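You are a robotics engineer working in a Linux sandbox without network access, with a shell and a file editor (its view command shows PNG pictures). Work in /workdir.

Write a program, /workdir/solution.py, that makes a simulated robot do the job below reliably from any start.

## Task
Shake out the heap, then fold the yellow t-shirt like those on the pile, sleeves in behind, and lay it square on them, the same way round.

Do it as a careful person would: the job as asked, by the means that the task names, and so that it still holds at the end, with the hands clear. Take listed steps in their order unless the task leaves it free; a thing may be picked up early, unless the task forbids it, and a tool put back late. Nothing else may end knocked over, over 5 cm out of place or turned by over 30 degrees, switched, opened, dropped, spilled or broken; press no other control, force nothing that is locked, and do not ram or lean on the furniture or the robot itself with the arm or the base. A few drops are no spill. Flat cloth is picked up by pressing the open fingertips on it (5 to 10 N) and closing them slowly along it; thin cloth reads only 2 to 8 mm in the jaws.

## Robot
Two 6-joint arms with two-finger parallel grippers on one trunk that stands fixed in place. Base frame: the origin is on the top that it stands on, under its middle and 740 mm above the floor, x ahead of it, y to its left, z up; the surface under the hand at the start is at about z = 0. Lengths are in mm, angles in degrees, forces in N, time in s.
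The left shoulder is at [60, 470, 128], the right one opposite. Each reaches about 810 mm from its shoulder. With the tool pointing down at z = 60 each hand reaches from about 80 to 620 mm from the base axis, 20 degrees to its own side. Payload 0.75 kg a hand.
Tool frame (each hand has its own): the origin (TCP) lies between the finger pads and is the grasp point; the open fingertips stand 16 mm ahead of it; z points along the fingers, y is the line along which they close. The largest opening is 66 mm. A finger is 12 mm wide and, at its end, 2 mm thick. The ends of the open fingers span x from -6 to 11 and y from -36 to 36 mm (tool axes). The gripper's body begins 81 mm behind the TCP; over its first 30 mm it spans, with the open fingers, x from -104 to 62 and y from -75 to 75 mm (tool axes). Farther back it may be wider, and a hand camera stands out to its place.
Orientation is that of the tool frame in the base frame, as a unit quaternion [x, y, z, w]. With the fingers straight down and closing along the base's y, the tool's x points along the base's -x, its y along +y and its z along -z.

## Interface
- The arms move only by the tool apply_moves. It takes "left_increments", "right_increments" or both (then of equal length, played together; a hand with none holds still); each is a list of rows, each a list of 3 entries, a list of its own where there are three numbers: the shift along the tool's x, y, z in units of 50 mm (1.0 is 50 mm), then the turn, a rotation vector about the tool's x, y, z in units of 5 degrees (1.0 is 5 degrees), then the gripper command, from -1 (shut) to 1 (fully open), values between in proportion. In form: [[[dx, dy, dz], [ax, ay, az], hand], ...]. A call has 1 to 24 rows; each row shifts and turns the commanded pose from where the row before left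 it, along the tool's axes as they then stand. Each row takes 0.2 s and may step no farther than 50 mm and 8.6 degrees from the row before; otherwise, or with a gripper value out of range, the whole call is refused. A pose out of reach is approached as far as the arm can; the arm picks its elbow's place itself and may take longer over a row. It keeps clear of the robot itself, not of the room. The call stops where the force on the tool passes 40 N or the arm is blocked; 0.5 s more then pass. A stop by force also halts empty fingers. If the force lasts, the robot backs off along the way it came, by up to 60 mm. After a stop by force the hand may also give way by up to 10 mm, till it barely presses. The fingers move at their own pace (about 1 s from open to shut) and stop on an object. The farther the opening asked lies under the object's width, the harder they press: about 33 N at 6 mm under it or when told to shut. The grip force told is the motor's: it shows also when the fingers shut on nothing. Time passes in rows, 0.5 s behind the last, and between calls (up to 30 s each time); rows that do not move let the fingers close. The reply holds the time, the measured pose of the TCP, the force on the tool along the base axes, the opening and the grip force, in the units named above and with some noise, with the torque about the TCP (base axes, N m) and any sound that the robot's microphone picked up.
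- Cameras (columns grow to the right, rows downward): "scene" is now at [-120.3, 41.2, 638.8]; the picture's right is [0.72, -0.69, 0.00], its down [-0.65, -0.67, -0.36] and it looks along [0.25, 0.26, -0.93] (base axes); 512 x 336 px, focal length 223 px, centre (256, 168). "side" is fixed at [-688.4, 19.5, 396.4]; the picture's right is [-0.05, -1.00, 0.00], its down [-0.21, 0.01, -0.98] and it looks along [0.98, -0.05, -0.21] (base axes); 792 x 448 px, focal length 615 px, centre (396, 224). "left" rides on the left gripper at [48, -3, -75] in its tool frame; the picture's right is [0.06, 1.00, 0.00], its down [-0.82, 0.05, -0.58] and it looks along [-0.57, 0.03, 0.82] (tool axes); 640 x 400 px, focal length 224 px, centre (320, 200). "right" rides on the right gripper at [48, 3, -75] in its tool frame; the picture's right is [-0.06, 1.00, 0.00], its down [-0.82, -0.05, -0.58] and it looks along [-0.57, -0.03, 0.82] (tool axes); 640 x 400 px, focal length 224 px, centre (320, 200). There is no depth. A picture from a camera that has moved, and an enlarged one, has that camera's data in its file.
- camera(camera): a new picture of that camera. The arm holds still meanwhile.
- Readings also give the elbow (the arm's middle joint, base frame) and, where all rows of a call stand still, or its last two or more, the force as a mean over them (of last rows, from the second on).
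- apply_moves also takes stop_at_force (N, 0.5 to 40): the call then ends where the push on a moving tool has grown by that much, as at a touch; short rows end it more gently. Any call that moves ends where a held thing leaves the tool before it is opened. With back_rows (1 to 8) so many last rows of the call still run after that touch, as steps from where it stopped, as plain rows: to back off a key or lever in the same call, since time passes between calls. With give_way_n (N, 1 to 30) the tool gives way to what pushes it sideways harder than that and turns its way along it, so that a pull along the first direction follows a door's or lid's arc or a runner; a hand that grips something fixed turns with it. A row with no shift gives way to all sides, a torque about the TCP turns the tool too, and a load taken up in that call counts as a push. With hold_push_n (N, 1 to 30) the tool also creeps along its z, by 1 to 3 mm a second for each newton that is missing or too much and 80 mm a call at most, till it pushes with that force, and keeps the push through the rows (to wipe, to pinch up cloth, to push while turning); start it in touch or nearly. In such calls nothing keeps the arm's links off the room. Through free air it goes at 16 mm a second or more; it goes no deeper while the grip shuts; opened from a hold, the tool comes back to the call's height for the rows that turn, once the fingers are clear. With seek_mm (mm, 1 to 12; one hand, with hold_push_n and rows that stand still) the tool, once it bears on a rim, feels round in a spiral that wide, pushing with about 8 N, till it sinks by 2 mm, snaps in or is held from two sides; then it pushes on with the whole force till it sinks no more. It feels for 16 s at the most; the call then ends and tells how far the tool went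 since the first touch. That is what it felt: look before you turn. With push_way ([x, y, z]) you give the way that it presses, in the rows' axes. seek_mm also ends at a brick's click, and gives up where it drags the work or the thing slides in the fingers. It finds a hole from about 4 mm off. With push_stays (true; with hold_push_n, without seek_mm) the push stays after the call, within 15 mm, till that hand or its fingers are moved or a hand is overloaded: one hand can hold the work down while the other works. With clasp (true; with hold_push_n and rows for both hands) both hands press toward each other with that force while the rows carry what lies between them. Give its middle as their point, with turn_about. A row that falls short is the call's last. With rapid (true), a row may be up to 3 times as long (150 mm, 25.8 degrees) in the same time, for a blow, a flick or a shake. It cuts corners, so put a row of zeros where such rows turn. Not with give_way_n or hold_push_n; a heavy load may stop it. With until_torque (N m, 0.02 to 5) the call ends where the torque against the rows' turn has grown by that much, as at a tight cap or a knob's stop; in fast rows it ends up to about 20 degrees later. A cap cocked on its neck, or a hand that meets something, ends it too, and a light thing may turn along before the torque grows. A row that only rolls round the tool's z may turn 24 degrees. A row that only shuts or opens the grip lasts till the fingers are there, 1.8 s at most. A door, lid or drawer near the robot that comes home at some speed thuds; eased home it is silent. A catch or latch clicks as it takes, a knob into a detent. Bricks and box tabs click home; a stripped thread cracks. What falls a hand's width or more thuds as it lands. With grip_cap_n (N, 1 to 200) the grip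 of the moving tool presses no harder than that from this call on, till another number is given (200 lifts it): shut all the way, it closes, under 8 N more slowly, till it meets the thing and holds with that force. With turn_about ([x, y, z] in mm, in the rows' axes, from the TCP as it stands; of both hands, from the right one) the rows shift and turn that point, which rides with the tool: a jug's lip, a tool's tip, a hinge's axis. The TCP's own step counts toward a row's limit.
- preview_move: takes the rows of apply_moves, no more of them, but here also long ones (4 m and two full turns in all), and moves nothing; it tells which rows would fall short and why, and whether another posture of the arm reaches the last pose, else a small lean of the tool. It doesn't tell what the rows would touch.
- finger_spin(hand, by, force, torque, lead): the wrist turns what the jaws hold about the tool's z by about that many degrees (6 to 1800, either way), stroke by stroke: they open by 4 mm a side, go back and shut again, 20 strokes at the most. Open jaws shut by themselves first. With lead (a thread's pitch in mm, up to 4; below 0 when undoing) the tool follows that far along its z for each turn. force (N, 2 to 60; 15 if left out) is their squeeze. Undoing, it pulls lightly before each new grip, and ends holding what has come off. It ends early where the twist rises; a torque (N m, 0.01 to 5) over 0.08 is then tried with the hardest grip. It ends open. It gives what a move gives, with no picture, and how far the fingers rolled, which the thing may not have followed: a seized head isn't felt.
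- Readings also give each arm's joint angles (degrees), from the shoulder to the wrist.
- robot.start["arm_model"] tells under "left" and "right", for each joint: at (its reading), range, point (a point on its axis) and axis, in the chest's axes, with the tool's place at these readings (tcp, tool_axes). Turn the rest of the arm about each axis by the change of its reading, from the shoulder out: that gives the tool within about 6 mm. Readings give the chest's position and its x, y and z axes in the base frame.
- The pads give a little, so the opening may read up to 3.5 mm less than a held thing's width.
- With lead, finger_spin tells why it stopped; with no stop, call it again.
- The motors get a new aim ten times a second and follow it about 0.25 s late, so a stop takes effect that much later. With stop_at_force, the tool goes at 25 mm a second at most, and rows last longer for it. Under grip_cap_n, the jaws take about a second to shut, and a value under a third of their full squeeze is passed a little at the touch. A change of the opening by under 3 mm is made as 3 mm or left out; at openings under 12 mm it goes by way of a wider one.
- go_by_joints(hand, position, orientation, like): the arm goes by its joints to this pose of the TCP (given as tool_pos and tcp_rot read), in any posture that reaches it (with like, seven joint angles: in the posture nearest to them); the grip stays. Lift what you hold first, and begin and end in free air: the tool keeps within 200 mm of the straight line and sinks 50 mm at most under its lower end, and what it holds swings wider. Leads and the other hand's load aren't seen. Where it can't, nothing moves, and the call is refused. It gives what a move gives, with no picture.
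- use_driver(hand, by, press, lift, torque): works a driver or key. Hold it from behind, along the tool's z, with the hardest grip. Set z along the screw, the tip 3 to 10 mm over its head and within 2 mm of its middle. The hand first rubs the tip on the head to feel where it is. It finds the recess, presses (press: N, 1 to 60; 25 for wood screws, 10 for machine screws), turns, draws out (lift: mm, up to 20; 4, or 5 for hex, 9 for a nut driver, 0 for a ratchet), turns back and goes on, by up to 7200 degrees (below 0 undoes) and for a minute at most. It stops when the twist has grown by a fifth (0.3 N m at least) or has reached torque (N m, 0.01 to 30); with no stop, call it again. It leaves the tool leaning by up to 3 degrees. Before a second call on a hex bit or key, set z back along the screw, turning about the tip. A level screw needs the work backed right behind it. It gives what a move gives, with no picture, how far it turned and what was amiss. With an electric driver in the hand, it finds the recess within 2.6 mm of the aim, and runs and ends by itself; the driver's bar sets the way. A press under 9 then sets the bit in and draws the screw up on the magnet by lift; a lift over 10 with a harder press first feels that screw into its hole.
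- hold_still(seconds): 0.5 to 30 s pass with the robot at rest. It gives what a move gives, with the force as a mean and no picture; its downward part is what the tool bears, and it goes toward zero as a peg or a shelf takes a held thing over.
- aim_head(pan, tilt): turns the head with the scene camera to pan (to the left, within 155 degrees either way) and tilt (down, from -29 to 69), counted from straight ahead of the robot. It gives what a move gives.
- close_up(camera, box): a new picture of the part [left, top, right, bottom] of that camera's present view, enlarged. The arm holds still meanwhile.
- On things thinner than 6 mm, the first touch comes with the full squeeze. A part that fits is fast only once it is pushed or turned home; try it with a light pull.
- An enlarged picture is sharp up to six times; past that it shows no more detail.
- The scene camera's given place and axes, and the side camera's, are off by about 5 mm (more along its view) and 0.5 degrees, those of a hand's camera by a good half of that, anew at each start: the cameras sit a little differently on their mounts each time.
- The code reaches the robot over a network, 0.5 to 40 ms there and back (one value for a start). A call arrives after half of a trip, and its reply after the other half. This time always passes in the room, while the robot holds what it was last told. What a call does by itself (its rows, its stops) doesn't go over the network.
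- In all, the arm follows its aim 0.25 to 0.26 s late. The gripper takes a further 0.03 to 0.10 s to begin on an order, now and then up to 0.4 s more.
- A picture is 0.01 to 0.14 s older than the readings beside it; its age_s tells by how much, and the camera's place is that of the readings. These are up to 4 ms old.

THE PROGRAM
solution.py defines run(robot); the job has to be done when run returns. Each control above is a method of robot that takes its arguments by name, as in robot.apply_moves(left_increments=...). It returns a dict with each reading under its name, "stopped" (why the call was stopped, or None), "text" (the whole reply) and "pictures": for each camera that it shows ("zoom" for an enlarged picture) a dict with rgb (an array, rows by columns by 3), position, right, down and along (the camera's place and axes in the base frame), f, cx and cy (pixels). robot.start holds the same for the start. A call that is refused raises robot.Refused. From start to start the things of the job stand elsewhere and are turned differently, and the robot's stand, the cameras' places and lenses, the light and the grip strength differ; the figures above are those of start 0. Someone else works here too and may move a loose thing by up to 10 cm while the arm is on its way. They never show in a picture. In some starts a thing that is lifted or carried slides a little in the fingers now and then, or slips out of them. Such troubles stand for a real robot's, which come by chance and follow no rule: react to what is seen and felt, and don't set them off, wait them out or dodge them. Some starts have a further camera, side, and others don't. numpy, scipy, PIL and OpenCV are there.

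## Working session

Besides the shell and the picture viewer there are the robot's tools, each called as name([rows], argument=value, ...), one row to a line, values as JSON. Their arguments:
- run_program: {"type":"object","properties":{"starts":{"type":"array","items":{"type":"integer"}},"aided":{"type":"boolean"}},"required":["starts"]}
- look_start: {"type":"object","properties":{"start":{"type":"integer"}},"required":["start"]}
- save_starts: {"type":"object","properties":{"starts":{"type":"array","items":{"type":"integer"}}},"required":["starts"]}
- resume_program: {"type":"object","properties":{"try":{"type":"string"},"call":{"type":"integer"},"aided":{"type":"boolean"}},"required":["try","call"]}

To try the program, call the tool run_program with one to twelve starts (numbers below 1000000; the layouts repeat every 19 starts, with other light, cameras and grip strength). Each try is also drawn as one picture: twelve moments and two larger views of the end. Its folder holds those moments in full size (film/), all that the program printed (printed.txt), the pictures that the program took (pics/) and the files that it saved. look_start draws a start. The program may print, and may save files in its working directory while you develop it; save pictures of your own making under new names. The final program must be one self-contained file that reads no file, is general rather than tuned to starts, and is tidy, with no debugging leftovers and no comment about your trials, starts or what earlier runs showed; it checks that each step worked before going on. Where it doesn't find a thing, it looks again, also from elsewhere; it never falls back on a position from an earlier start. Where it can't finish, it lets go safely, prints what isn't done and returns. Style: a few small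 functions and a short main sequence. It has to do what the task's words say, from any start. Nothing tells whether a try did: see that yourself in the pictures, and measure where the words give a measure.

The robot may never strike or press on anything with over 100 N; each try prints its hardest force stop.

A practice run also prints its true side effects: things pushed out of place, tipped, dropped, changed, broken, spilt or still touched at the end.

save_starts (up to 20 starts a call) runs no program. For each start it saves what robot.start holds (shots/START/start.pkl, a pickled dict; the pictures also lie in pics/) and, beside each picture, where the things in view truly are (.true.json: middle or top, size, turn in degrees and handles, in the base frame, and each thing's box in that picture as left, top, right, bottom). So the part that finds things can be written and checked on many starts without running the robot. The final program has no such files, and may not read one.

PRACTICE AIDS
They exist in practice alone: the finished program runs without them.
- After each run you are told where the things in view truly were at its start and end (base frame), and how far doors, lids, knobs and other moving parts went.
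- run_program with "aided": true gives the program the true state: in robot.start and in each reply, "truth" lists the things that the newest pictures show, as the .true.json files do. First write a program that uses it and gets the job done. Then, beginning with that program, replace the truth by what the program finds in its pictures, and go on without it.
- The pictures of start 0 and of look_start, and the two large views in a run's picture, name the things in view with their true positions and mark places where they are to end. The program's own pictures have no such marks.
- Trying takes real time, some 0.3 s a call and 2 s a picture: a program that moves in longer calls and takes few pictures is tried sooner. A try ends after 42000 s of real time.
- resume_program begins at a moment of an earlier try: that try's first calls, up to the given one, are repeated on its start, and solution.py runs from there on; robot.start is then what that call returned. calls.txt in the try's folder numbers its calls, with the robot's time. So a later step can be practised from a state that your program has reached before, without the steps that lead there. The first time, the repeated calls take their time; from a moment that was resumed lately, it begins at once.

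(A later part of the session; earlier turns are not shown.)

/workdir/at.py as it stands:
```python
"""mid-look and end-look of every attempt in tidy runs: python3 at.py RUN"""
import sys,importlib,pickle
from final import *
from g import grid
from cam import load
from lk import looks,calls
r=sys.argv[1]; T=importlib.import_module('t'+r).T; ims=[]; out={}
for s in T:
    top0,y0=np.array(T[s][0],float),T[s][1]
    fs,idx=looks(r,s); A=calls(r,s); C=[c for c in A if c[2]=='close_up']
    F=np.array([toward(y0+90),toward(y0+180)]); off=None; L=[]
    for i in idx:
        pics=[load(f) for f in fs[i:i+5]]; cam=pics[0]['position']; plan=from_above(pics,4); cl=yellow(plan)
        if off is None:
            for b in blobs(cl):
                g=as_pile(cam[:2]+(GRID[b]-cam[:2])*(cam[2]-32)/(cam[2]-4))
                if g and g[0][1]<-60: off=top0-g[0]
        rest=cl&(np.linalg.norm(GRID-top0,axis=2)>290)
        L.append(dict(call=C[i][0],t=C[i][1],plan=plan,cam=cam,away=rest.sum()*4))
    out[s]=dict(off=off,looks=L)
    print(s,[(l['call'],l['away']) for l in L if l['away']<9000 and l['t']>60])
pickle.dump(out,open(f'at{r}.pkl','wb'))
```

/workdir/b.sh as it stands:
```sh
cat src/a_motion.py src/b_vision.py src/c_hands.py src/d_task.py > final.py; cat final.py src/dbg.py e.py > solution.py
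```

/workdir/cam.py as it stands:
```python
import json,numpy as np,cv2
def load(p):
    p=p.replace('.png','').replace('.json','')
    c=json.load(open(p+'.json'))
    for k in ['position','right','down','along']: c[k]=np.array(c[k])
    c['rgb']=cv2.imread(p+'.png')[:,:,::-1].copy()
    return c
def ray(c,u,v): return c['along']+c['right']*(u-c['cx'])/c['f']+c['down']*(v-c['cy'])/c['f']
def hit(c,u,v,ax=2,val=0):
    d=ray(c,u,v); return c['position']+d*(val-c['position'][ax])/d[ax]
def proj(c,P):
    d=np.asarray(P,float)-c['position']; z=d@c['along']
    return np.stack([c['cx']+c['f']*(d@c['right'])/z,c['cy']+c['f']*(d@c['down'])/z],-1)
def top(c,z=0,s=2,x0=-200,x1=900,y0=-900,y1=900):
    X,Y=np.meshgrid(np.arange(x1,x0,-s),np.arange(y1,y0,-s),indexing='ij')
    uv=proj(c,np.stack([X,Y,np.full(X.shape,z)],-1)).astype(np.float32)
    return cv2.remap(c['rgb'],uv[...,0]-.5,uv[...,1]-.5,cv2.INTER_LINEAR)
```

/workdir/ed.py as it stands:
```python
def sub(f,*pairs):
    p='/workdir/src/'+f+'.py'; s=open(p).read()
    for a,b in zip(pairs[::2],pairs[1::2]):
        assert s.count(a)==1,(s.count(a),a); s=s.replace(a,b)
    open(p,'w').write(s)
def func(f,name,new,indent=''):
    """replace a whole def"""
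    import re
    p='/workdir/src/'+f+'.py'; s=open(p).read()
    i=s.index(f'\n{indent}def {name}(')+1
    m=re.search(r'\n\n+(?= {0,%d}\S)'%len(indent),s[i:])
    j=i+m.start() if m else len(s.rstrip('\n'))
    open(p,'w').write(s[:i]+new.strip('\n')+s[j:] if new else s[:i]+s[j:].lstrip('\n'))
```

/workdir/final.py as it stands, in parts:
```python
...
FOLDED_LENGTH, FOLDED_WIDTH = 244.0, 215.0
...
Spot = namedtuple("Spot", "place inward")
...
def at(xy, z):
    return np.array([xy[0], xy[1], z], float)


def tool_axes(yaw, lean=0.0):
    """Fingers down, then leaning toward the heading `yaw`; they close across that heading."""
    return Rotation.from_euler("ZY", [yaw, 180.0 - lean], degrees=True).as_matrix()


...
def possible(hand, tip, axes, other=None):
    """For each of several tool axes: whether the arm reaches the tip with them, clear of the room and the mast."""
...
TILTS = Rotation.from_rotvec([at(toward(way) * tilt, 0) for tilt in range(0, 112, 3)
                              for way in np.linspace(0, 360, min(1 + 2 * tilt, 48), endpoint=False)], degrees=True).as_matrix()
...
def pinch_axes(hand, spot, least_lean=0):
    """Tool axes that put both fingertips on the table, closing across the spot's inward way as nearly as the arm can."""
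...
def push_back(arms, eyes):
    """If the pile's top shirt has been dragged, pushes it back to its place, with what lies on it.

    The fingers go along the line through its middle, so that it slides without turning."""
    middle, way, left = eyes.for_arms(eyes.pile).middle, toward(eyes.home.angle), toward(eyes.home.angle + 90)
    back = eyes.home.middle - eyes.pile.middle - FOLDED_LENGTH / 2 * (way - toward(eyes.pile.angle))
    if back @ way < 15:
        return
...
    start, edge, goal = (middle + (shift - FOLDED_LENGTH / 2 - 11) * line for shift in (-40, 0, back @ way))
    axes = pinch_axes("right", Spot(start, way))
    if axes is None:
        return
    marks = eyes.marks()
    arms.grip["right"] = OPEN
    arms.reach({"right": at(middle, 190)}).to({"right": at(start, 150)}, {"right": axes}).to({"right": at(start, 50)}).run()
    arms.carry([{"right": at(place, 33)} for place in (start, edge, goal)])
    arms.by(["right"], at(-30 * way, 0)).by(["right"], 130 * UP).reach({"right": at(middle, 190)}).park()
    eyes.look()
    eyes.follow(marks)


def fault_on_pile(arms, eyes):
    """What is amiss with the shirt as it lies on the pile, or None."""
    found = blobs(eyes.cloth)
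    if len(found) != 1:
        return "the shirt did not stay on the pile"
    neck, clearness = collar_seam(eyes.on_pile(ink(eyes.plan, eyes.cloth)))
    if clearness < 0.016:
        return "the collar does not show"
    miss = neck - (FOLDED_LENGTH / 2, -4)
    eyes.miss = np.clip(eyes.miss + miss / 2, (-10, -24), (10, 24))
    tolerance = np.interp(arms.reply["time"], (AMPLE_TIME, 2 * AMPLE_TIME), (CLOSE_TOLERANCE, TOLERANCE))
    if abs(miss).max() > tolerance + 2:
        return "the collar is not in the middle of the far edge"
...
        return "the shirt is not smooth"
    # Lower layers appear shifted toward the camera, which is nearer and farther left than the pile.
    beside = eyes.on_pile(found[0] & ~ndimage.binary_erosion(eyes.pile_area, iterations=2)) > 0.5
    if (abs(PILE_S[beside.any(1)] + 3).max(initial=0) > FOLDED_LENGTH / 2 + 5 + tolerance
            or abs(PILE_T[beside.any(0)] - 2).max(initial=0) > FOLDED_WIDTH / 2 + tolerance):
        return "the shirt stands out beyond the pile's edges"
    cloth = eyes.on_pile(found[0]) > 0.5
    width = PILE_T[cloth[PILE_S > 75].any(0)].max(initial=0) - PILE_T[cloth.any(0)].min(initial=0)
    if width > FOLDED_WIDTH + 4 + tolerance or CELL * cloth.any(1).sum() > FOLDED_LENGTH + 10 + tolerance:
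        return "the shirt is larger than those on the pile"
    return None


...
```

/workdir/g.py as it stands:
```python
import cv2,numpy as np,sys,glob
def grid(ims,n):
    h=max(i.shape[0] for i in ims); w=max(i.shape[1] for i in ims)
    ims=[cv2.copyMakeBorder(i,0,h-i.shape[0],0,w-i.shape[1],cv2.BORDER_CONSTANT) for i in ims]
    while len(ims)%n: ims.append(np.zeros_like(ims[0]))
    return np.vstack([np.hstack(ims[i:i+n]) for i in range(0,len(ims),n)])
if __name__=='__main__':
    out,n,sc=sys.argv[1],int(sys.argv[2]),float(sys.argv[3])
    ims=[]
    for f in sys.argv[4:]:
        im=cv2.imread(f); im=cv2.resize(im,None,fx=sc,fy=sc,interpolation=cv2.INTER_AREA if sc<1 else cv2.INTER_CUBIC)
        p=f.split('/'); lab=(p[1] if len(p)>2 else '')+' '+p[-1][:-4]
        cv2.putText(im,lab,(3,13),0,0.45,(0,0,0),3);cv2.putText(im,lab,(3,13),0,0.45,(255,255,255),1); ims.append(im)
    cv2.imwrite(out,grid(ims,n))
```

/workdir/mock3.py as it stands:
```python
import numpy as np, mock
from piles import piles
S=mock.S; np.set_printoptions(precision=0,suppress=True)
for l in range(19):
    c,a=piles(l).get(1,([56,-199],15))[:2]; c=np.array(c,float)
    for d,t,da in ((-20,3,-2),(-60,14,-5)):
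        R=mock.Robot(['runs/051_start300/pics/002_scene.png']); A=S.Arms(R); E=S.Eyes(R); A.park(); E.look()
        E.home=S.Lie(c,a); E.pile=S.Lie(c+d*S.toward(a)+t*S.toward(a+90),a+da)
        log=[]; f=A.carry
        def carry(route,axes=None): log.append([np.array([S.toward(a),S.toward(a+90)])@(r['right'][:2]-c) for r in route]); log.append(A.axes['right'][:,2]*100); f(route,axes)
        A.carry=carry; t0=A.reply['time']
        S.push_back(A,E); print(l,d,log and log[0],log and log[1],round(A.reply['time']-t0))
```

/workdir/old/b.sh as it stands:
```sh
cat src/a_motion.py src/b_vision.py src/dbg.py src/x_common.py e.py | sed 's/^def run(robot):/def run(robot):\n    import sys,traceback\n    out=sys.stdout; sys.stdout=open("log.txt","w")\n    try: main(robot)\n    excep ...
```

```bash
cd /workdir; python3 - <<'EOF'
from ed import *
sub('d_task','''    line = way + np.clip((back @ left) / (back @ way), -0.35, 0.35) * left
    start, edge, goal = (middle + (shift - FOLDED_LENGTH / 2 - 11) * line for shift in (-40, 0, back @ way))
    axes = pinch_axes("right", Spot(start, way))
    if axes is None:
        return
''','''    for slant in (0.35, 0.2, 0.1, 0.0):
        line = way + np.clip((back @ left) / (back @ way), -slant, slant) * left
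        start, edge, goal = (middle + (shift - FOLDED_LENGTH / 2 - 11) * line for shift in (-40, 0, back @ way))
        axes = pinch_axes("right", Spot(start, way))
        if axes is not None and possible("right", at(start, 33), tool_axes(eyes.home.angle)[None] @ TILTS[:60]).any():
            break
    if axes is None:
        return
''' .replace(''' and possible("right", at(start, 33), tool_axes(eyes.home.angle)[None] @ TILTS[:60]).any()''',''),
'''        return "the shirt did not stay on the pile"
''','''        return "the shirt did not stay on the pile"
    if np.linalg.norm(eyes.pile.middle - eyes.home.middle) > 40:
        return "the pile's top shirt is out of place"
''')
EOF
sh b.sh; cp final.py solution.py; sed -i 's/for d,t,da in ((-20,3,-2),(-60,14,-5)):/for d,t,da in ((-18,6,0),(-28,3,-3),(-45,12,-4),(-65,15,-5)):/' mock3.py;  python3 mock3.py 2>&1 | sed 's/array//g' | awk '/!!/ || /Error/ || /\[\] \[\]/ || !/-100/'; sed -n '/^def push_back/,/^def take_back/p' solution.py
```

```text
2 -45 [([-218.,   73.]), ([-178.,   59.]), ([-133.,   43.])] [-17.   4. -98.] 15
2 -65 [([-238.,   50.]), ([-198.,   42.]), ([-133.,   29.])] [-16.   7. -98.] 14
4 -18 [([-191.,   64.]), ([-151.,   50.]), ([-133.,   44.])] [-14.  10. -98.] 12
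4 -28 [([-201.,   61.]), ([-161.,   48.]), ([-133.,   38.])] [ 34.  -2. -94.] 15
4 -45 [([-218.,   73.]), ([-178.,   59.]), ([-133.,   43.])] [ 34.  -2. -94.] 16
4 -65 [([-238.,   76.]), ([-198.,   62.]), ([-133.,   39.])] [ 33.  -8. -94.] 15
7 -18 [([-191.,   41.]), ([-151.,   33.]), ([-133.,   29.])] [-14.  10. -98.] 12
7 -28 [([-201.,   38.]), ([-161.,   30.]), ([-133.,   24.])] [-12.  12. -98.] 12
7 -45 [([-218.,   73.]), ([-178.,   59.]), ([-133.,   43.])] [ 34.   2. -94.] 17
7 -65 [([-238.,   76.]), ([-198.,   62.]), ([-133.,   39.])] [ 34.  -4. -94.] 16
18 -65 [([-238.,   76.]), ([-198.,   62.]), ([-133.,   39.])] [-16.   6. -98.] 14
def push_back(arms, eyes):
    """If the pile's top shirt has been dragged, pushes it back to its place, with what lies on it.

    The fingers go along the line through its middle, so that it slides without turning."""
    middle, way, left = eyes.for_arms(eyes.pile).middle, toward(eyes.home.angle), toward(eyes.home.angle + 90)
    back = eyes.home.middle - eyes.pile.middle - FOLDED_LENGTH / 2 * (way - toward(eyes.pile.angle))
    if back @ way < 15:
        return
    for slant in (0.35, 0.2, 0.1, 0.0):
        line = way + np.clip((back @ left) / (back @ way), -slant, slant) * left
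        start, edge, goal = (middle + (shift - FOLDED_LENGTH / 2 - 11) * line for shift in (-40, 0, back @ way))
        axes = pinch_axes("right", Spot(start, way))
        if axes is not None:
            break
    if axes is None:
        return
    marks = eyes.marks()
    arms.grip["right"] = OPEN
    arms.reach({"right": at(middle, 190)}).to({"right": at(start, 150)}, {"right": axes}).to({"right": at(start, 50)}).run()
    arms.carry([{"right": at(place, 33)} for place in (start, edge, goal)])
    arms.by(["right"], at(-30 * way, 0)).by(["right"], 130 * UP).reach({"right": at(middle, 190)}).park()
    eyes.look()
    eyes.follow(marks)


def fault_on_pile(arms, eyes):
    """What is amiss with the shirt as it lies on the pile, or None."""
    found = blobs(eyes.cloth)
    if len(found) != 1:
        return "the shirt did not stay on the pile"
    if np.linalg.norm(eyes.pile.middle - eyes.home.middle) > 40:
        return "the pile's top shirt is out of place"
    neck, clearness = collar_seam(eyes.on_pile(ink(eyes.plan, eyes.cloth)))
    if clearness < 0.016:
        return "the collar does not show"
    miss = neck - (FOLDED_LENGTH / 2, -4)
    eyes.miss = np.clip(eyes.miss + miss / 2, (-10, -24), (10, 24))
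    tolerance = np.interp(arms.reply["time"], (AMPLE_TIME, 2 * AMPLE_TIME), (CLOSE_TOLERANCE, TOLERANCE))
    if abs(miss).max() > tolerance + 2:
        return "the collar is not in the middle of the far edge"
    if creases(eyes.on_pile(eyes.plan[..., 1]), neck) > 0.014 * tolerance / CLOSE_TOLERANCE:
        return "the shirt is not smooth"
    # Lower layers appear shifted toward the camera, which is nearer and farther left than the pile.
    beside = eyes.on_pile(found[0] & ~ndimage.binary_erosion(eyes.pile_area, iterations=2)) > 0.5
    if (abs(PILE_S[beside.any(1)] + 3).max(initial=0) > FOLDED_LENGTH / 2 + 5 + tolerance
            or abs(PILE_T[beside.any(0)] - 2).max(initial=0) > FOLDED_WIDTH / 2 + tolerance):
        return "the shirt stands out beyond the pile's edges"
    cloth = eyes.on_pile(found[0]) > 0.5
    width = PILE_T[cloth[PILE_S > 75].any(0)].max(initial=0) - PILE_T[cloth.any(0)].min(initial=0)
    if width > FOLDED_WIDTH + 4 + tolerance or CELL * cloth.any(1).sum() > FOLDED_LENGTH + 10 + tolerance:
        return "the shirt is larger than those on the pile"
    return None


def take_back(arms, eyes):
```

```bash
cd /workdir; python3 - <<'EOF'
from ed import *
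sub('d_task','''        if axes is not None:
            break
    if axes is None:''','''        if axes is not None and axes[2, 2] < -0.99:
            break
    if axes is None:''','''so that it slides without turning."""''','''so that it slides without turning; beside the mast, less aslant."""''',
'eyes.home.middle) > 40:','eyes.home.middle) > 45:')
EOF
sh b.sh; cp final.py solution.py; python3 mock3.py 2>&1 | sed 's/array//g' | awk '/!!/ || /Error/ || /\[\] \[\]/ || !/-100/ || /^[247] /'; awk 'length>135' solution.py; rm -rf src_055; cp -r src src_055
```

```text
2 -18 [([-191.,   64.]), ([-151.,   50.]), ([-133.,   44.])] [  -0.    0. -100.] 13
2 -28 [([-201.,   61.]), ([-161.,   48.]), ([-133.,   38.])] [  -0.    0. -100.] 13
2 -45 [([-218.,   47.]), ([-178.,   39.]), ([-133.,   30.])] [  -8.    2. -100.] 14
2 -65 [([-238.,   32.]), ([-198.,   28.]), ([-133.,   22.])] [  -8.    2. -100.] 14
4 -18 [([-191.,   41.]), ([-151.,   33.]), ([-133.,   29.])] [  -0.    0. -100.] 13
4 -28 [([-201.,   38.]), ([-161.,   30.]), ([-133.,   24.])] [  -0.    0. -100.] 13
4 -45 [([-218.,   29.]), ([-178.,   25.]), ([-133.,   21.])] [  -0.    0. -100.] 15
4 -65 [([-238.,   50.]), ([-198.,   42.]), ([-133.,   29.])] [   8.   -2. -100.] 14
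7 -18 [([-191.,   23.]), ([-151.,   19.]), ([-133.,   17.])] [  -0.    0. -100.] 12
7 -28 [([-201.,   20.]), ([-161.,   16.]), ([-133.,   14.])] [  -0.    0. -100.] 13
7 -45 [([-218.,   12.]), ([-178.,   12.]), ([-133.,   12.])] [  -0.    0. -100.] 14
7 -65 [([-238.,   15.]), ([-198.,   15.]), ([-133.,   15.])] [  -0.    0. -100.] 13
```

run_program(starts=[324,325,326,327,328,329,330,331,332,339,340,342])

```text
start 324: the program ran to its end; ended at 1131 s after 784 calls; force stops 0; side effects: none; picture: runs/055_start324/film.png
truly, at the start (base frame, mm): yellow t-shirt middle [79.0, 212.0, 36.0], its own corners (two of the hem, then the upper outer ends) [[6.0, 216.0, 3.0], [91.0, 233.0, 20.0], [95.0, 111.0, 1.0], [25.0, 289.0, 1.0]], the middle of its top edge [171.0, 164.0, 3.0], 17% lying open; folded yellow t-shirt middle [97.0, -203.0, 31.0], turned -73.0 degrees; folded yellow t-shirt middle [106.0, -190.0, 10.0], turned -76.0 degrees
truly, at the end (base frame, mm): yellow t-shirt middle [59.0, -207.0, 56.0], its own corners (two of the hem, then the upper outer ends) [[136.0, -158.0, 46.0], [148.0, -199.0, 45.0], [111.0, -178.0, 59.0], [124.0, -225.0, 50.0]], the middle of its top edge [205.0, -175.0, 47.0], 30% lying open; folded yellow t-shirt middle [118.0, -190.0, 10.0], turned -75.0 degrees; folded yellow t-shirt middle [81.0, -211.0, 31.0], turned -77.0 degrees
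This attempt failed: the collar is not in the middle of the far edge.
This attempt failed: the collar is not in the middle of the far edge.
This attempt failed: the shirt is larger than those on the pile.
This attempt failed: the shirt is larger than those on the pile.
The shirt lies folded on the pile.

start 325: the program ran to its end; ended at 518 s after 362 calls; force stops 0; side effects: none; picture: runs/055_start325/film.png
truly, at the start (base frame, mm): yellow t-shirt middle [129.0, 162.0, 36.0], its own corners (two of the hem, then the upper outer ends) [[56.0, 166.0, 3.0], [141.0, 183.0, 20.0], [145.0, 61.0, 1.0], [75.0, 239.0, 1.0]], the middle of its top edge [221.0, 114.0, 3.0], 17% lying open; folded yellow t-shirt middle [236.0, -209.0, 31.0], turned -103.0 degrees; folded yellow t-shirt middle [246.0, -212.0, 10.0], turned -105.0 degrees
truly, at the end (base frame, mm): yellow t-shirt middle [217.0, -212.0, 53.0], its own corners (two of the hem, then the upper outer ends) [[360.0, -160.0, 46.0], [307.0, -310.0, 49.0], [276.0, -176.0, 53.0], [249.0, -253.0, 47.0]], the middle of its top edge [336.0, -239.0, 44.0], 29% lying open; folded yellow t-shirt middle [236.0, -209.0, 31.0], turned -103.0 degrees; folded yellow t-shirt middle [246.0, -212.0, 10.0], turned -105.0 degrees
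truly, parts that move: brown card box right side turns from 90 (shut) to 0 (open) degrees: 0 at the start, 0 to 0 on the way, 0 at the end; brown card box right front ear turns from 90 (shut) to 0 (open) degrees: -0 at the start, -0 to -0 on the way, -0 at the end; brown card box front wall turns from 90 (shut) to 0 (open) degrees: -0 at the start, -0 to -0 on the way, -0 at the end; brown card box wall top turns from 90 (shut) to 0 (open) degrees: -0 at the start, -0 to -0 on the way, -0 at the end; brown card box inner wall turns from 90 (shut) to 0 (open) degrees: 0 at the start, 0 to 0 on the way, 0 at the end; brown card box left front ear turns from 90 (shut) to 0 (open) degrees: -0 at the start, -0 to -0 on the way, -0 at the end
This attempt failed: the collar is not in the middle of the far edge.
This attempt failed: the shirt stands out beyond the pile's edges.
The shirt lies folded on the pile.

start 326: the program ran to its end; ended at 276 s after 205 calls; force stops 0; side effects: none; picture: runs/055_start326/film.png
truly, at the start (base frame, mm): yellow t-shirt middle [129.0, 162.0, 36.0], its own corners (two of the hem, then the upper outer ends) [[56.0, 166.0, 3.0], [141.0, 183.0, 20.0], [145.0, 61.0, 1.0], [75.0, 239.0, 1.0]], the middle of its top edge [221.0, 114.0, 3.0], 17% lying open; folded yellow t-shirt middle [105.0, -199.0, 31.0], turned -101.0 degrees; folded yellow t-shirt middle [114.0, -203.0, 10.0], turned -103.0 degrees
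truly, at the end (base frame, mm): yellow t-shirt middle [92.0, -198.0, 53.0], its own corners (two of the hem, then the upper outer ends) [[209.0, -174.0, 49.0], [186.0, -290.0, 48.0], [159.0, -172.0, 54.0], [114.0, -275.0, 52.0]], the middle of its top edge [222.0, -217.0, 41.0], 29% lying open; folded yellow t-shirt middle [120.0, -205.0, 10.0], turned -103.0 degrees; folded yellow t-shirt middle [102.0, -193.0, 31.0], turned -98.0 degrees
This attempt failed: the collar is not in the middle of the far edge.
The shirt lies folded on the pile.

start 327: the program ran to its end; ended at 370 s after 263 calls; force stops 0; side effects: none; picture: runs/055_start327/film.png
truly, at the start (base frame, mm): yellow t-shirt middle [121.0, 148.0, 36.0], its own corners (two of the hem, then the upper outer ends) [[194.0, 144.0, 3.0], [109.0, 127.0, 20.0], [105.0, 249.0, 1.0], [175.0, 71.0, 1.0]], the middle of its top edge [29.0, 196.0, 3.0], 17% lying open; folded yellow t-shirt middle [161.0, -214.0, 31.0], turned -104.0 degrees; folded yellow t-shirt middle [171.0, -216.0, 10.0], turned -107.0 degrees
truly, at the end (base frame, mm): yellow t-shirt middle [147.0, -224.0, 52.0], its own corners (two of the hem, then the upper outer ends) [[292.0, -199.0, 47.0], [211.0, -336.0, 48.0], [218.0, -210.0, 52.0], [187.0, -256.0, 47.0]], the middle of its top edge [272.0, -238.0, 44.0], 29% lying open; folded yellow t-shirt middle [160.0, -215.0, 31.0], turned -105.0 degrees; folded yellow t-shirt middle [171.0, -216.0, 10.0], turned -107.0 degrees
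truly, parts that move: brown card box right side turns from 90 (shut) to 0 (open) degrees: 0 at the start, 0 to 0 on the way, 0 at the end; brown card box right front ear turns from 90 (shut) to 0 (open) degrees: -0 at the start, -0 to -0 on the way, -0 at the end; brown card box left side turns from 90 (shut) to 0 (open) degrees: 0 at the start, 0 to 0 on the way, 0 at the end; brown card box front wall turns from 90 (shut) to 0 (open) degrees: -0 at the start, -0 to -0 on the way, -0 at the end; brown card box wall top turns from 90 (shut) to 0 (open) degrees: -0 at the start, -0 to -0 on the way, -0 at the end; brown card box inner wall turns from 90 (shut) to 0 (open) degrees: 0 at the start, 0 to 0 on the way, 0 at the end
This attempt failed: the shirt stands out beyond the pile's edges.
The shirt lies folded on the pile.

start 328: the program ran to its end; ended at 1402 s after 941 calls; force stops 2, the hardest at 40 N; side effects: none; picture: runs/055_start328/film.png
truly, at the start (base frame, mm): yellow t-shirt middle [129.0, 162.0, 36.0], its own corners (two of the hem, then the upper outer ends) [[56.0, 166.0, 3.0], [141.0, 183.0, 20.0], [145.0, 61.0, 1.0], [75.0, 239.0, 1.0]], the middle of its top edge [221.0, 114.0, 3.0], 17% lying open; folded yellow t-shirt middle [178.0, -237.0, 31.0], turned -83.0 degrees; folded yellow t-shirt middle [190.0, -228.0, 10.0], turned -86.0 degrees
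truly, at the end (base frame, mm): yellow t-shirt middle [351.0, 91.0, 14.0], its own corners (two of the hem, then the upper outer ends) [[220.0, 186.0, 21.0], [274.0, -8.0, 21.0], [407.0, -23.0, 1.0], [351.0, 223.0, 1.0]], the middle of its top edge [504.0, 110.0, 2.0], 44% lying open; folded yellow t-shirt middle [193.0, -245.0, 10.0], turned -83.0 degrees; folded yellow t-shirt middle [158.0, -240.0, 31.0], turned -75.0 degrees
This attempt failed: the collar is not in the middle of the far edge.
This attempt failed: the collar is not in the middle of the far edge.
This attempt failed: the collar is not in the middle of the far edge.
This attempt failed: stopped in row 12 (left hand): the force on the tool passed its limit at 40 N (the readings are from after the stop); the commanded pose is now the measured one.
This attempt failed: the way is out of reach.
This attempt failed: the way is out of reach.
Not done, it is not neatly folded on the pile: stopped in row 5 (left hand): the force on the tool passed its limit at 40 N (the readings are from after the stop); the commanded pose is now the measured one.

start 329: the program ran to its end; ended at 123 s after 99 calls; force stops 0; side effects: none; picture: runs/055_start329/film.png
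truly, at the start (base frame, mm): yellow t-shirt middle [121.0, 148.0, 36.0], its own corners (two of the hem, then the upper outer ends) [[194.0, 144.0, 3.0], [109.0, 127.0, 20.0], [105.0, 249.0, 1.0], [175.0, 71.0, 1.0]], the middle of its top edge [29.0, 196.0, 3.0], 17% lying open; folded yellow t-shirt middle [124.0, -218.0, 31.0], turned -101.0 degrees; folded yellow t-shirt middle [133.0, -222.0, 10.0], turned -103.0 degrees
truly, at the end (base frame, mm): yellow t-shirt middle [110.0, -228.0, 53.0], its own corners (two of the hem, then the upper outer ends) [[237.0, -185.0, 49.0], [207.0, -302.0, 50.0], [165.0, -198.0, 53.0], [136.0, -303.0, 51.0]], the middle of its top edge [235.0, -236.0, 45.0], 28% lying open; folded yellow t-shirt middle [123.0, -218.0, 31.0], turned -101.0 degrees; folded yellow t-shirt middle [133.0, -222.0, 10.0], turned -103.0 degrees
The shirt lies folded on the pile.

start 330: the program ran to its end; ended at 126 s after 99 calls; force stops 0; side effects: none; picture: runs/055_start330/film.png
truly, at the start (base frame, mm): yellow t-shirt middle [121.0, 148.0, 36.0], its own corners (two of the hem, then the upper outer ends) [[194.0, 144.0, 3.0], [109.0, 127.0, 20.0], [105.0, 249.0, 1.0], [175.0, 71.0, 1.0]], the middle of its top edge [29.0, 196.0, 3.0], 17% lying open; folded yellow t-shirt middle [134.0, -231.0, 31.0], turned -116.0 degrees; folded yellow t-shirt middle [144.0, -226.0, 10.0], turned -118.0 degrees
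truly, at the end (base frame, mm): yellow t-shirt middle [124.0, -226.0, 55.0], its own corners (two of the hem, then the upper outer ends) [[248.0, -222.0, 46.0], [184.0, -275.0, 57.0], [202.0, -232.0, 56.0], [138.0, -305.0, 51.0]], the middle of its top edge [244.0, -276.0, 38.0], 29% lying open; folded yellow t-shirt middle [130.0, -229.0, 31.0], turned -117.0 degrees; folded yellow t-shirt middle [144.0, -226.0, 10.0], turned -118.0 degrees
The shirt lies folded on the pile.

start 331: the program ran to its end; ended at 140 s after 110 calls; force stops 0; side effects: none; picture: runs/055_start331/film.png
truly, at the start (base frame, mm): yellow t-shirt middle [121.0, 148.0, 36.0], its own corners (two of the hem, then the upper outer ends) [[194.0, 144.0, 3.0], [109.0, 127.0, 20.0], [105.0, 249.0, 1.0], [175.0, 71.0, 1.0]], the middle of its top edge [29.0, 196.0, 3.0], 17% lying open; folded yellow t-shirt middle [179.0, -234.0, 31.0], turned -79.0 degrees; folded yellow t-shirt middle [190.0, -221.0, 10.0], turned -81.0 degrees
truly, at the end (base frame, mm): yellow t-shirt middle [172.0, -235.0, 53.0], its own corners (two of the hem, then the upper outer ends) [[269.0, -156.0, 48.0], [291.0, -277.0, 51.0], [212.0, -174.0, 55.0], [225.0, -276.0, 49.0]], the middle of its top edge [292.0, -204.0, 43.0], 29% lying open; folded yellow t-shirt middle [179.0, -233.0, 31.0], turned -79.0 degrees; folded yellow t-shirt middle [190.0, -221.0, 10.0], turned -81.0 degrees
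The shirt lies folded on the pile.

start 332: the program ran to its end; ended at 175 s after 130 calls; force stops 0; side effects: none; picture: runs/055_start332/film.png
truly, at the start (base frame, mm): yellow t-shirt middle [121.0, 148.0, 36.0], its own corners (two of the hem, then the upper outer ends) [[194.0, 144.0, 3.0], [109.0, 127.0, 20.0], [105.0, 249.0, 1.0], [175.0, 71.0, 1.0]], the middle of its top edge [29.0, 196.0, 3.0], 17% lying open; folded yellow t-shirt middle [183.0, -229.0, 31.0], turned -95.0 degrees; folded yellow t-shirt middle [192.0, -230.0, 10.0], turned -97.0 degrees
truly, at the end (base frame, mm): yellow t-shirt middle [171.0, -230.0, 54.0], its own corners (two of the hem, then the upper outer ends) [[296.0, -158.0, 49.0], [267.0, -322.0, 53.0], [241.0, -197.0, 52.0], [216.0, -290.0, 53.0]], the middle of its top edge [296.0, -236.0, 43.0], 29% lying open; folded yellow t-shirt middle [183.0, -229.0, 31.0], turned -95.0 degrees; folded yellow t-shirt middle [192.0, -230.0, 10.0], turned -97.0 degrees
The shirt lies folded on the pile.

start 339: the program ran to its end; ended at 124 s after 101 calls; force stops 0; side effects: none; picture: runs/055_start339/film.png
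truly, at the start (base frame, mm): yellow t-shirt middle [121.0, 148.0, 36.0], its own corners (two of the hem, then the upper outer ends) [[194.0, 144.0, 3.0], [109.0, 127.0, 20.0], [105.0, 249.0, 1.0], [175.0, 71.0, 1.0]], the middle of its top edge [29.0, 196.0, 3.0], 17% lying open; folded yellow t-shirt middle [135.0, -215.0, 31.0], turned -97.0 degrees; folded yellow t-shirt middle [144.0, -218.0, 10.0], turned -99.0 degrees
truly, at the end (base frame, mm): yellow t-shirt middle [121.0, -215.0, 53.0], its own corners (two of the hem, then the upper outer ends) [[228.0, -175.0, 51.0], [227.0, -291.0, 47.0], [179.0, -183.0, 53.0], [155.0, -283.0, 51.0]], the middle of its top edge [248.0, -226.0, 43.0], 29% lying open; folded yellow t-shirt middle [135.0, -215.0, 31.0], turned -97.0 degrees; folded yellow t-shirt middle [144.0, -218.0, 10.0], turned -99.0 degrees
The shirt lies folded on the pile.

start 340: the program ran to its end; ended at 896 s after 589 calls; force stops 0; side effects: none; picture: runs/055_start340/film.png
truly, at the start (base frame, mm): yellow t-shirt middle [129.0, 112.0, 36.0], its own corners (two of the hem, then the upper outer ends) [[56.0, 116.0, 3.0], [141.0, 133.0, 20.0], [145.0, 11.0, 1.0], [75.0, 189.0, 1.0]], the middle of its top edge [221.0, 64.0, 3.0], 17% lying open; folded yellow t-shirt middle [188.0, -246.0, 31.0], turned -62.0 degrees; folded yellow t-shirt middle [188.0, -244.0, 10.0], turned -62.0 degrees
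truly, at the end (base frame, mm): yellow t-shirt middle [174.0, -240.0, 54.0], its own corners (two of the hem, then the upper outer ends) [[264.0, -142.0, 48.0], [297.0, -256.0, 52.0], [202.0, -180.0, 54.0], [207.0, -231.0, 49.0]], the middle of its top edge [286.0, -199.0, 45.0], 28% lying open; folded yellow t-shirt middle [187.0, -246.0, 31.0], turned -62.0 degrees; folded yellow t-shirt middle [188.0, -244.0, 10.0], turned -62.0 degrees
This attempt failed: the shirt is larger than those on the pile.
This attempt failed: the collar is not in the middle of the far edge.
This attempt failed: the shirt slipped out of the fingers.
The shirt lies folded on the pile.

start 342: the program ran to its end; ended at 225 s after 158 calls; force stops 0; side effects: none; picture: runs/055_start342/film.png
truly, at the start (base frame, mm): yellow t-shirt middle [129.0, 162.0, 36.0], its own corners (two of the hem, then the upper outer ends) [[56.0, 166.0, 3.0], [141.0, 183.0, 20.0], [145.0, 61.0, 1.0], [75.0, 239.0, 1.0]], the middle of its top edge [221.0, 114.0, 3.0], 17% lying open; folded yellow t-shirt middle [76.0, -247.0, 31.0], turned -95.0 degrees; folded yellow t-shirt middle [85.0, -249.0, 10.0], turned -97.0 degrees
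truly, at the end (base frame, mm): yellow t-shirt middle [77.0, -249.0, 55.0], its own corners (two of the hem, then the upper outer ends) [[169.0, -242.0, 48.0], [176.0, -286.0, 46.0], [116.0, -217.0, 57.0], [147.0, -275.0, 49.0]], the middle of its top edge [222.0, -264.0, 39.0], 30% lying open; folded yellow t-shirt middle [76.0, -247.0, 31.0], turned -95.0 degrees; folded yellow t-shirt middle [85.0, -249.0, 10.0], turned -97.0 degrees
The shirt lies folded on the pile.
```

```bash
cd /workdir; cat > t055.py <<'EOF'
T={324:((97,-203),-73,(81,-211),-77,(118,-190),-75,(59,-207),(136,-158),(148,-199),(205,-175)),
325:((236,-209),-103,(236,-209),-103,(246,-212),-105,(217,-212),(360,-160),(307,-310),(336,-239)),
326:((105,-199),-101,(102,-193),-98,(120,-205),-103,(92,-198),(209,-174),(186,-290),(222,-217)),
327:((161,-214),-104,(160,-215),-105,(171,-216),-107,(147,-224),(292,-199),(211,-336),(272,-238)),
328:((178,-237),-83,(158,-240),-75,(193,-245),-83,(351,91),(220,186),(274,-8),(504,110)),
329:((124,-218),-101,(123,-218),-101,(133,-222),-103,(110,-228),(237,-185),(207,-302),(235,-236)),
330:((134,-231),-116,(130,-229),-117,(144,-226),-118,(124,-226),(248,-222),(184,-275),(244,-276)),
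331:((179,-234),-79,(179,-233),-79,(190,-221),-81,(172,-235),(269,-156),(291,-277),(292,-204)),
332:((183,-229),-95,(183,-229),-95,(192,-230),-97,(171,-230),(296,-158),(267,-322),(296,-236)),
339:((135,-215),-97,(135,-215),-97,(144,-218),-99,(121,-215),(228,-175),(227,-291),(248,-226)),
340:((188,-246),-62,(187,-246),-62,(188,-244),-62,(174,-240),(264,-142),(297,-256),(286,-199)),
342:((76,-247),-95,(76,-247),-95,(85,-249),-97,(77,-249),(169,-242),(176,-286),(222,-264))}
EOF
python3 jt.py 055; cp v/a.png v/j055.png; rm -f at051.pkl; python3 at.py 055 >/dev/null; python3 rp2.py 055 | cut -c1-170
```

```text
324 off [-1.  3.] -0 top moved [-17.  -4.] -4.0 low [41. 12.] ctr [-21.   9.] neck [7. 7.] hem [66. 39.] [68. -3.]
325 off [-4. -1.] -1 top moved [0. 0.] 0.0 low [10. -1.] ctr [-18.  -7.] neck [-18.  -7.] hem [110.  76.] [ 92. -82.]
326 off [-8.  4.] -0 top moved [-4.  6.] 3.0 low [19. -9.] ctr [-9. -6.] neck [ 0. -7.] hem [103.  34.] [ 97. -84.]
327 off [4. 3.] -0 top moved [-1. -1.] -1.0 low [11.  2.] ctr [-10. -12.] neck [-8.  7.] hem [123.  50.] [  81. -104.]
328 off [-7.  1.] -0 top moved [-20.   2.] 8.0 low [ 33. -14.] ctr [272. 270.] neck [303. 249.] hem [170. 395.] [172. 194.]
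329 off [-7.  3.] -1 top moved [-1. -0.] 0.0 low [11. -2.] ctr [-11. -12.] neck [-9.  4.] hem [106.  54.] [ 98. -66.]
330 off [-9. -4.] -1 top moved [-4. -0.] -1.0 low [11.  9.] ctr [-7. -0.] neck [ 1. 10.] hem [102.  60.] [ 69. -16.]
331 off [ 2. -8.] -1 top moved [0. 1.] 0.0 low [13. 10.] ctr [-7. -1.] neck [-6.  7.] hem [103.  58.] [102. -65.]
332 off [-3. -2.] -1 top moved [0. 0.] 0.0 low [ 9. -0.] ctr [-12.  -2.] neck [-9.  3.] hem [106.  81.] [ 92. -85.]
339 off [-1.  5.] -1 top moved [0. 0.] 0.0 low [ 9. -2.] ctr [-14.  -2.] neck [-9.  3.] hem [87. 51.] [101. -64.]
340 off [-4. -3.] 0 top moved [-1.  0.] 0.0 low [2. 1.] ctr [-9. 11.] neck [-13.  -5.] hem [117.  56.] [ 92. -60.]
342 off [-8.  6.] -1 top moved [0. 0.] 0.0 low [ 9. -1.] ctr [ 1. -2.] neck [25. -4.] hem [92. 13.] [103. -30.]
324 1 t 325.5 before [0. 0.]0 mid [-51.  10.]-4 pushed [-17.  -6.]-6 miss [-24  20] 0.046 ['the collar is not in the m', 'the shirt is larger than t']
324 2 t 598.4 before [-23.  -2.]-5 mid [-25.  -1.]-5 pushed [-19.  -4.]-5 miss [ -6 -30] 0.037 ['the collar is not in the m', 'the collar is not in the m']
324 3 t 747.7 before [-19.  -2.]-4 mid [-19.  -2.]-4 pushed [-17.  -4.]-6 miss [0 2] 0.037 ['the shirt is larger than t', 'the shirt is larger than t']
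324 4 t 943.9 before [-19.  -2.]-4 mid [-19.  -2.]-4 pushed [-17.  -4.]-5 miss [-12  -4] 0.044 ['the shirt stands out beyon', 'the shirt is larger than t']
324 5 t 1104.5 before [-17.  -2.]-4 mid [-17.  -2.]-4 pushed [-17.  -4.]-5 miss [-10   4] 0.036 ['the shirt is larger than t', None]
325 1 t 132.8 before [0. 0.]0 mid [0. 0.]0  miss [ 4 30] 0.026 ['the collar is not in the m', 'the collar is not in the m']
325 2 t 354.7 before [0. 0.]0 mid [0. 0.]0  miss [ -4 -18] 0.033 ['the shirt stands out beyon', 'the shirt stands out beyon']
325 3 t 508.9 before [0. 0.]0 mid [0. 0.]0  miss [-8 -6] 0.033 [None, None]
326 1 t 119.5 before [0. 0.]0 mid [0. 0.]0  miss [-6 26] 0.038 ['the collar is not in the m', None]
326 2 t 253.4 before [0. 0.]0 mid [-20.   8.]1 pushed [-2.  4.]2 miss [-4 -2] 0.036 [None, None]
327 1 t 164.3 before [0. 0.]0 mid [0. 0.]0  miss [-14   4] 0.038 ['the shirt stands out beyon', 'the shirt stands out beyon']
327 2 t 360.2 before [0. 0.]0 mid [-2. -2.]-1  miss [0 8] 0.038 [None, None]
328 1 t 122.8 before [0. 0.]0 mid [-8.  4.]2  miss [14 28] 0.031 ['the collar is not in the m', 'the collar is not in the m']
328 2 t 310.9 before [-10.   4.]1 mid [-54.  13.]-4 pushed [43.  5.]5 miss [ 2 26] 0.026 ['the collar is not in the m', 'the shirt is larger than t']
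328 3 t 474.1 before [-12.  -2.]9 mid [-12.  -2.]9  miss [ 6 24] 0.030 ['the collar is not in the m', None]
328 4 t 1054.9 before [-17.   2.]8 mid [-19.   2.]8 pushed [-19.   2.]8 miss [ 0 10] 0.032 [None, None]
328 5 t 1238.7 before [-19.   2.]8 mid [-19.   2.]8 pushed [-19.   2.]8 miss [  6 -28] 0.029 ['the collar is not in the m', 'the collar is not in the m']
329 1 t 113.7 before [0. 0.]0 mid [0. 0.]0  miss [0 4] 0.033 [None, None]
330 1 t 116.4 before [0. 0.]0 mid [0. 0.]0  miss [14  8] 0.021 [None, None]
331 1 t 130.2 before [0. 0.]0 mid [0. 0.]0  miss [-4  6] 0.036 [None, None]
332 1 t 165.2 before [0. 0.]0 mid [0. 0.]0  miss [-6  4] 0.039 [None, None]
339 1 t 115.0 before [0. 0.]0 mid [0. 0.]0  miss [-4  4] 0.033 [None, None]
340 1 t 248.7 before [0. 0.]0 mid [0. 0.]0  miss [-16 -18] 0.031 ['the shirt is larger than t', None]
340 2 t 525.6 before [0. 0.]0 mid [0. 0.]0  miss [14 42] 0.022 ['the collar is not in the m', 'the collar is not in the m']
340 3 t 885.5 before [0. 0.]0 mid [0. 0.]0  miss [-8 -6] 0.027 ['the shirt stands out beyon', None]
342 1 t 214.6 before [0. 0.]0 mid [0. 0.]0  miss [ 8 -6] 0.033 [None, None]
```

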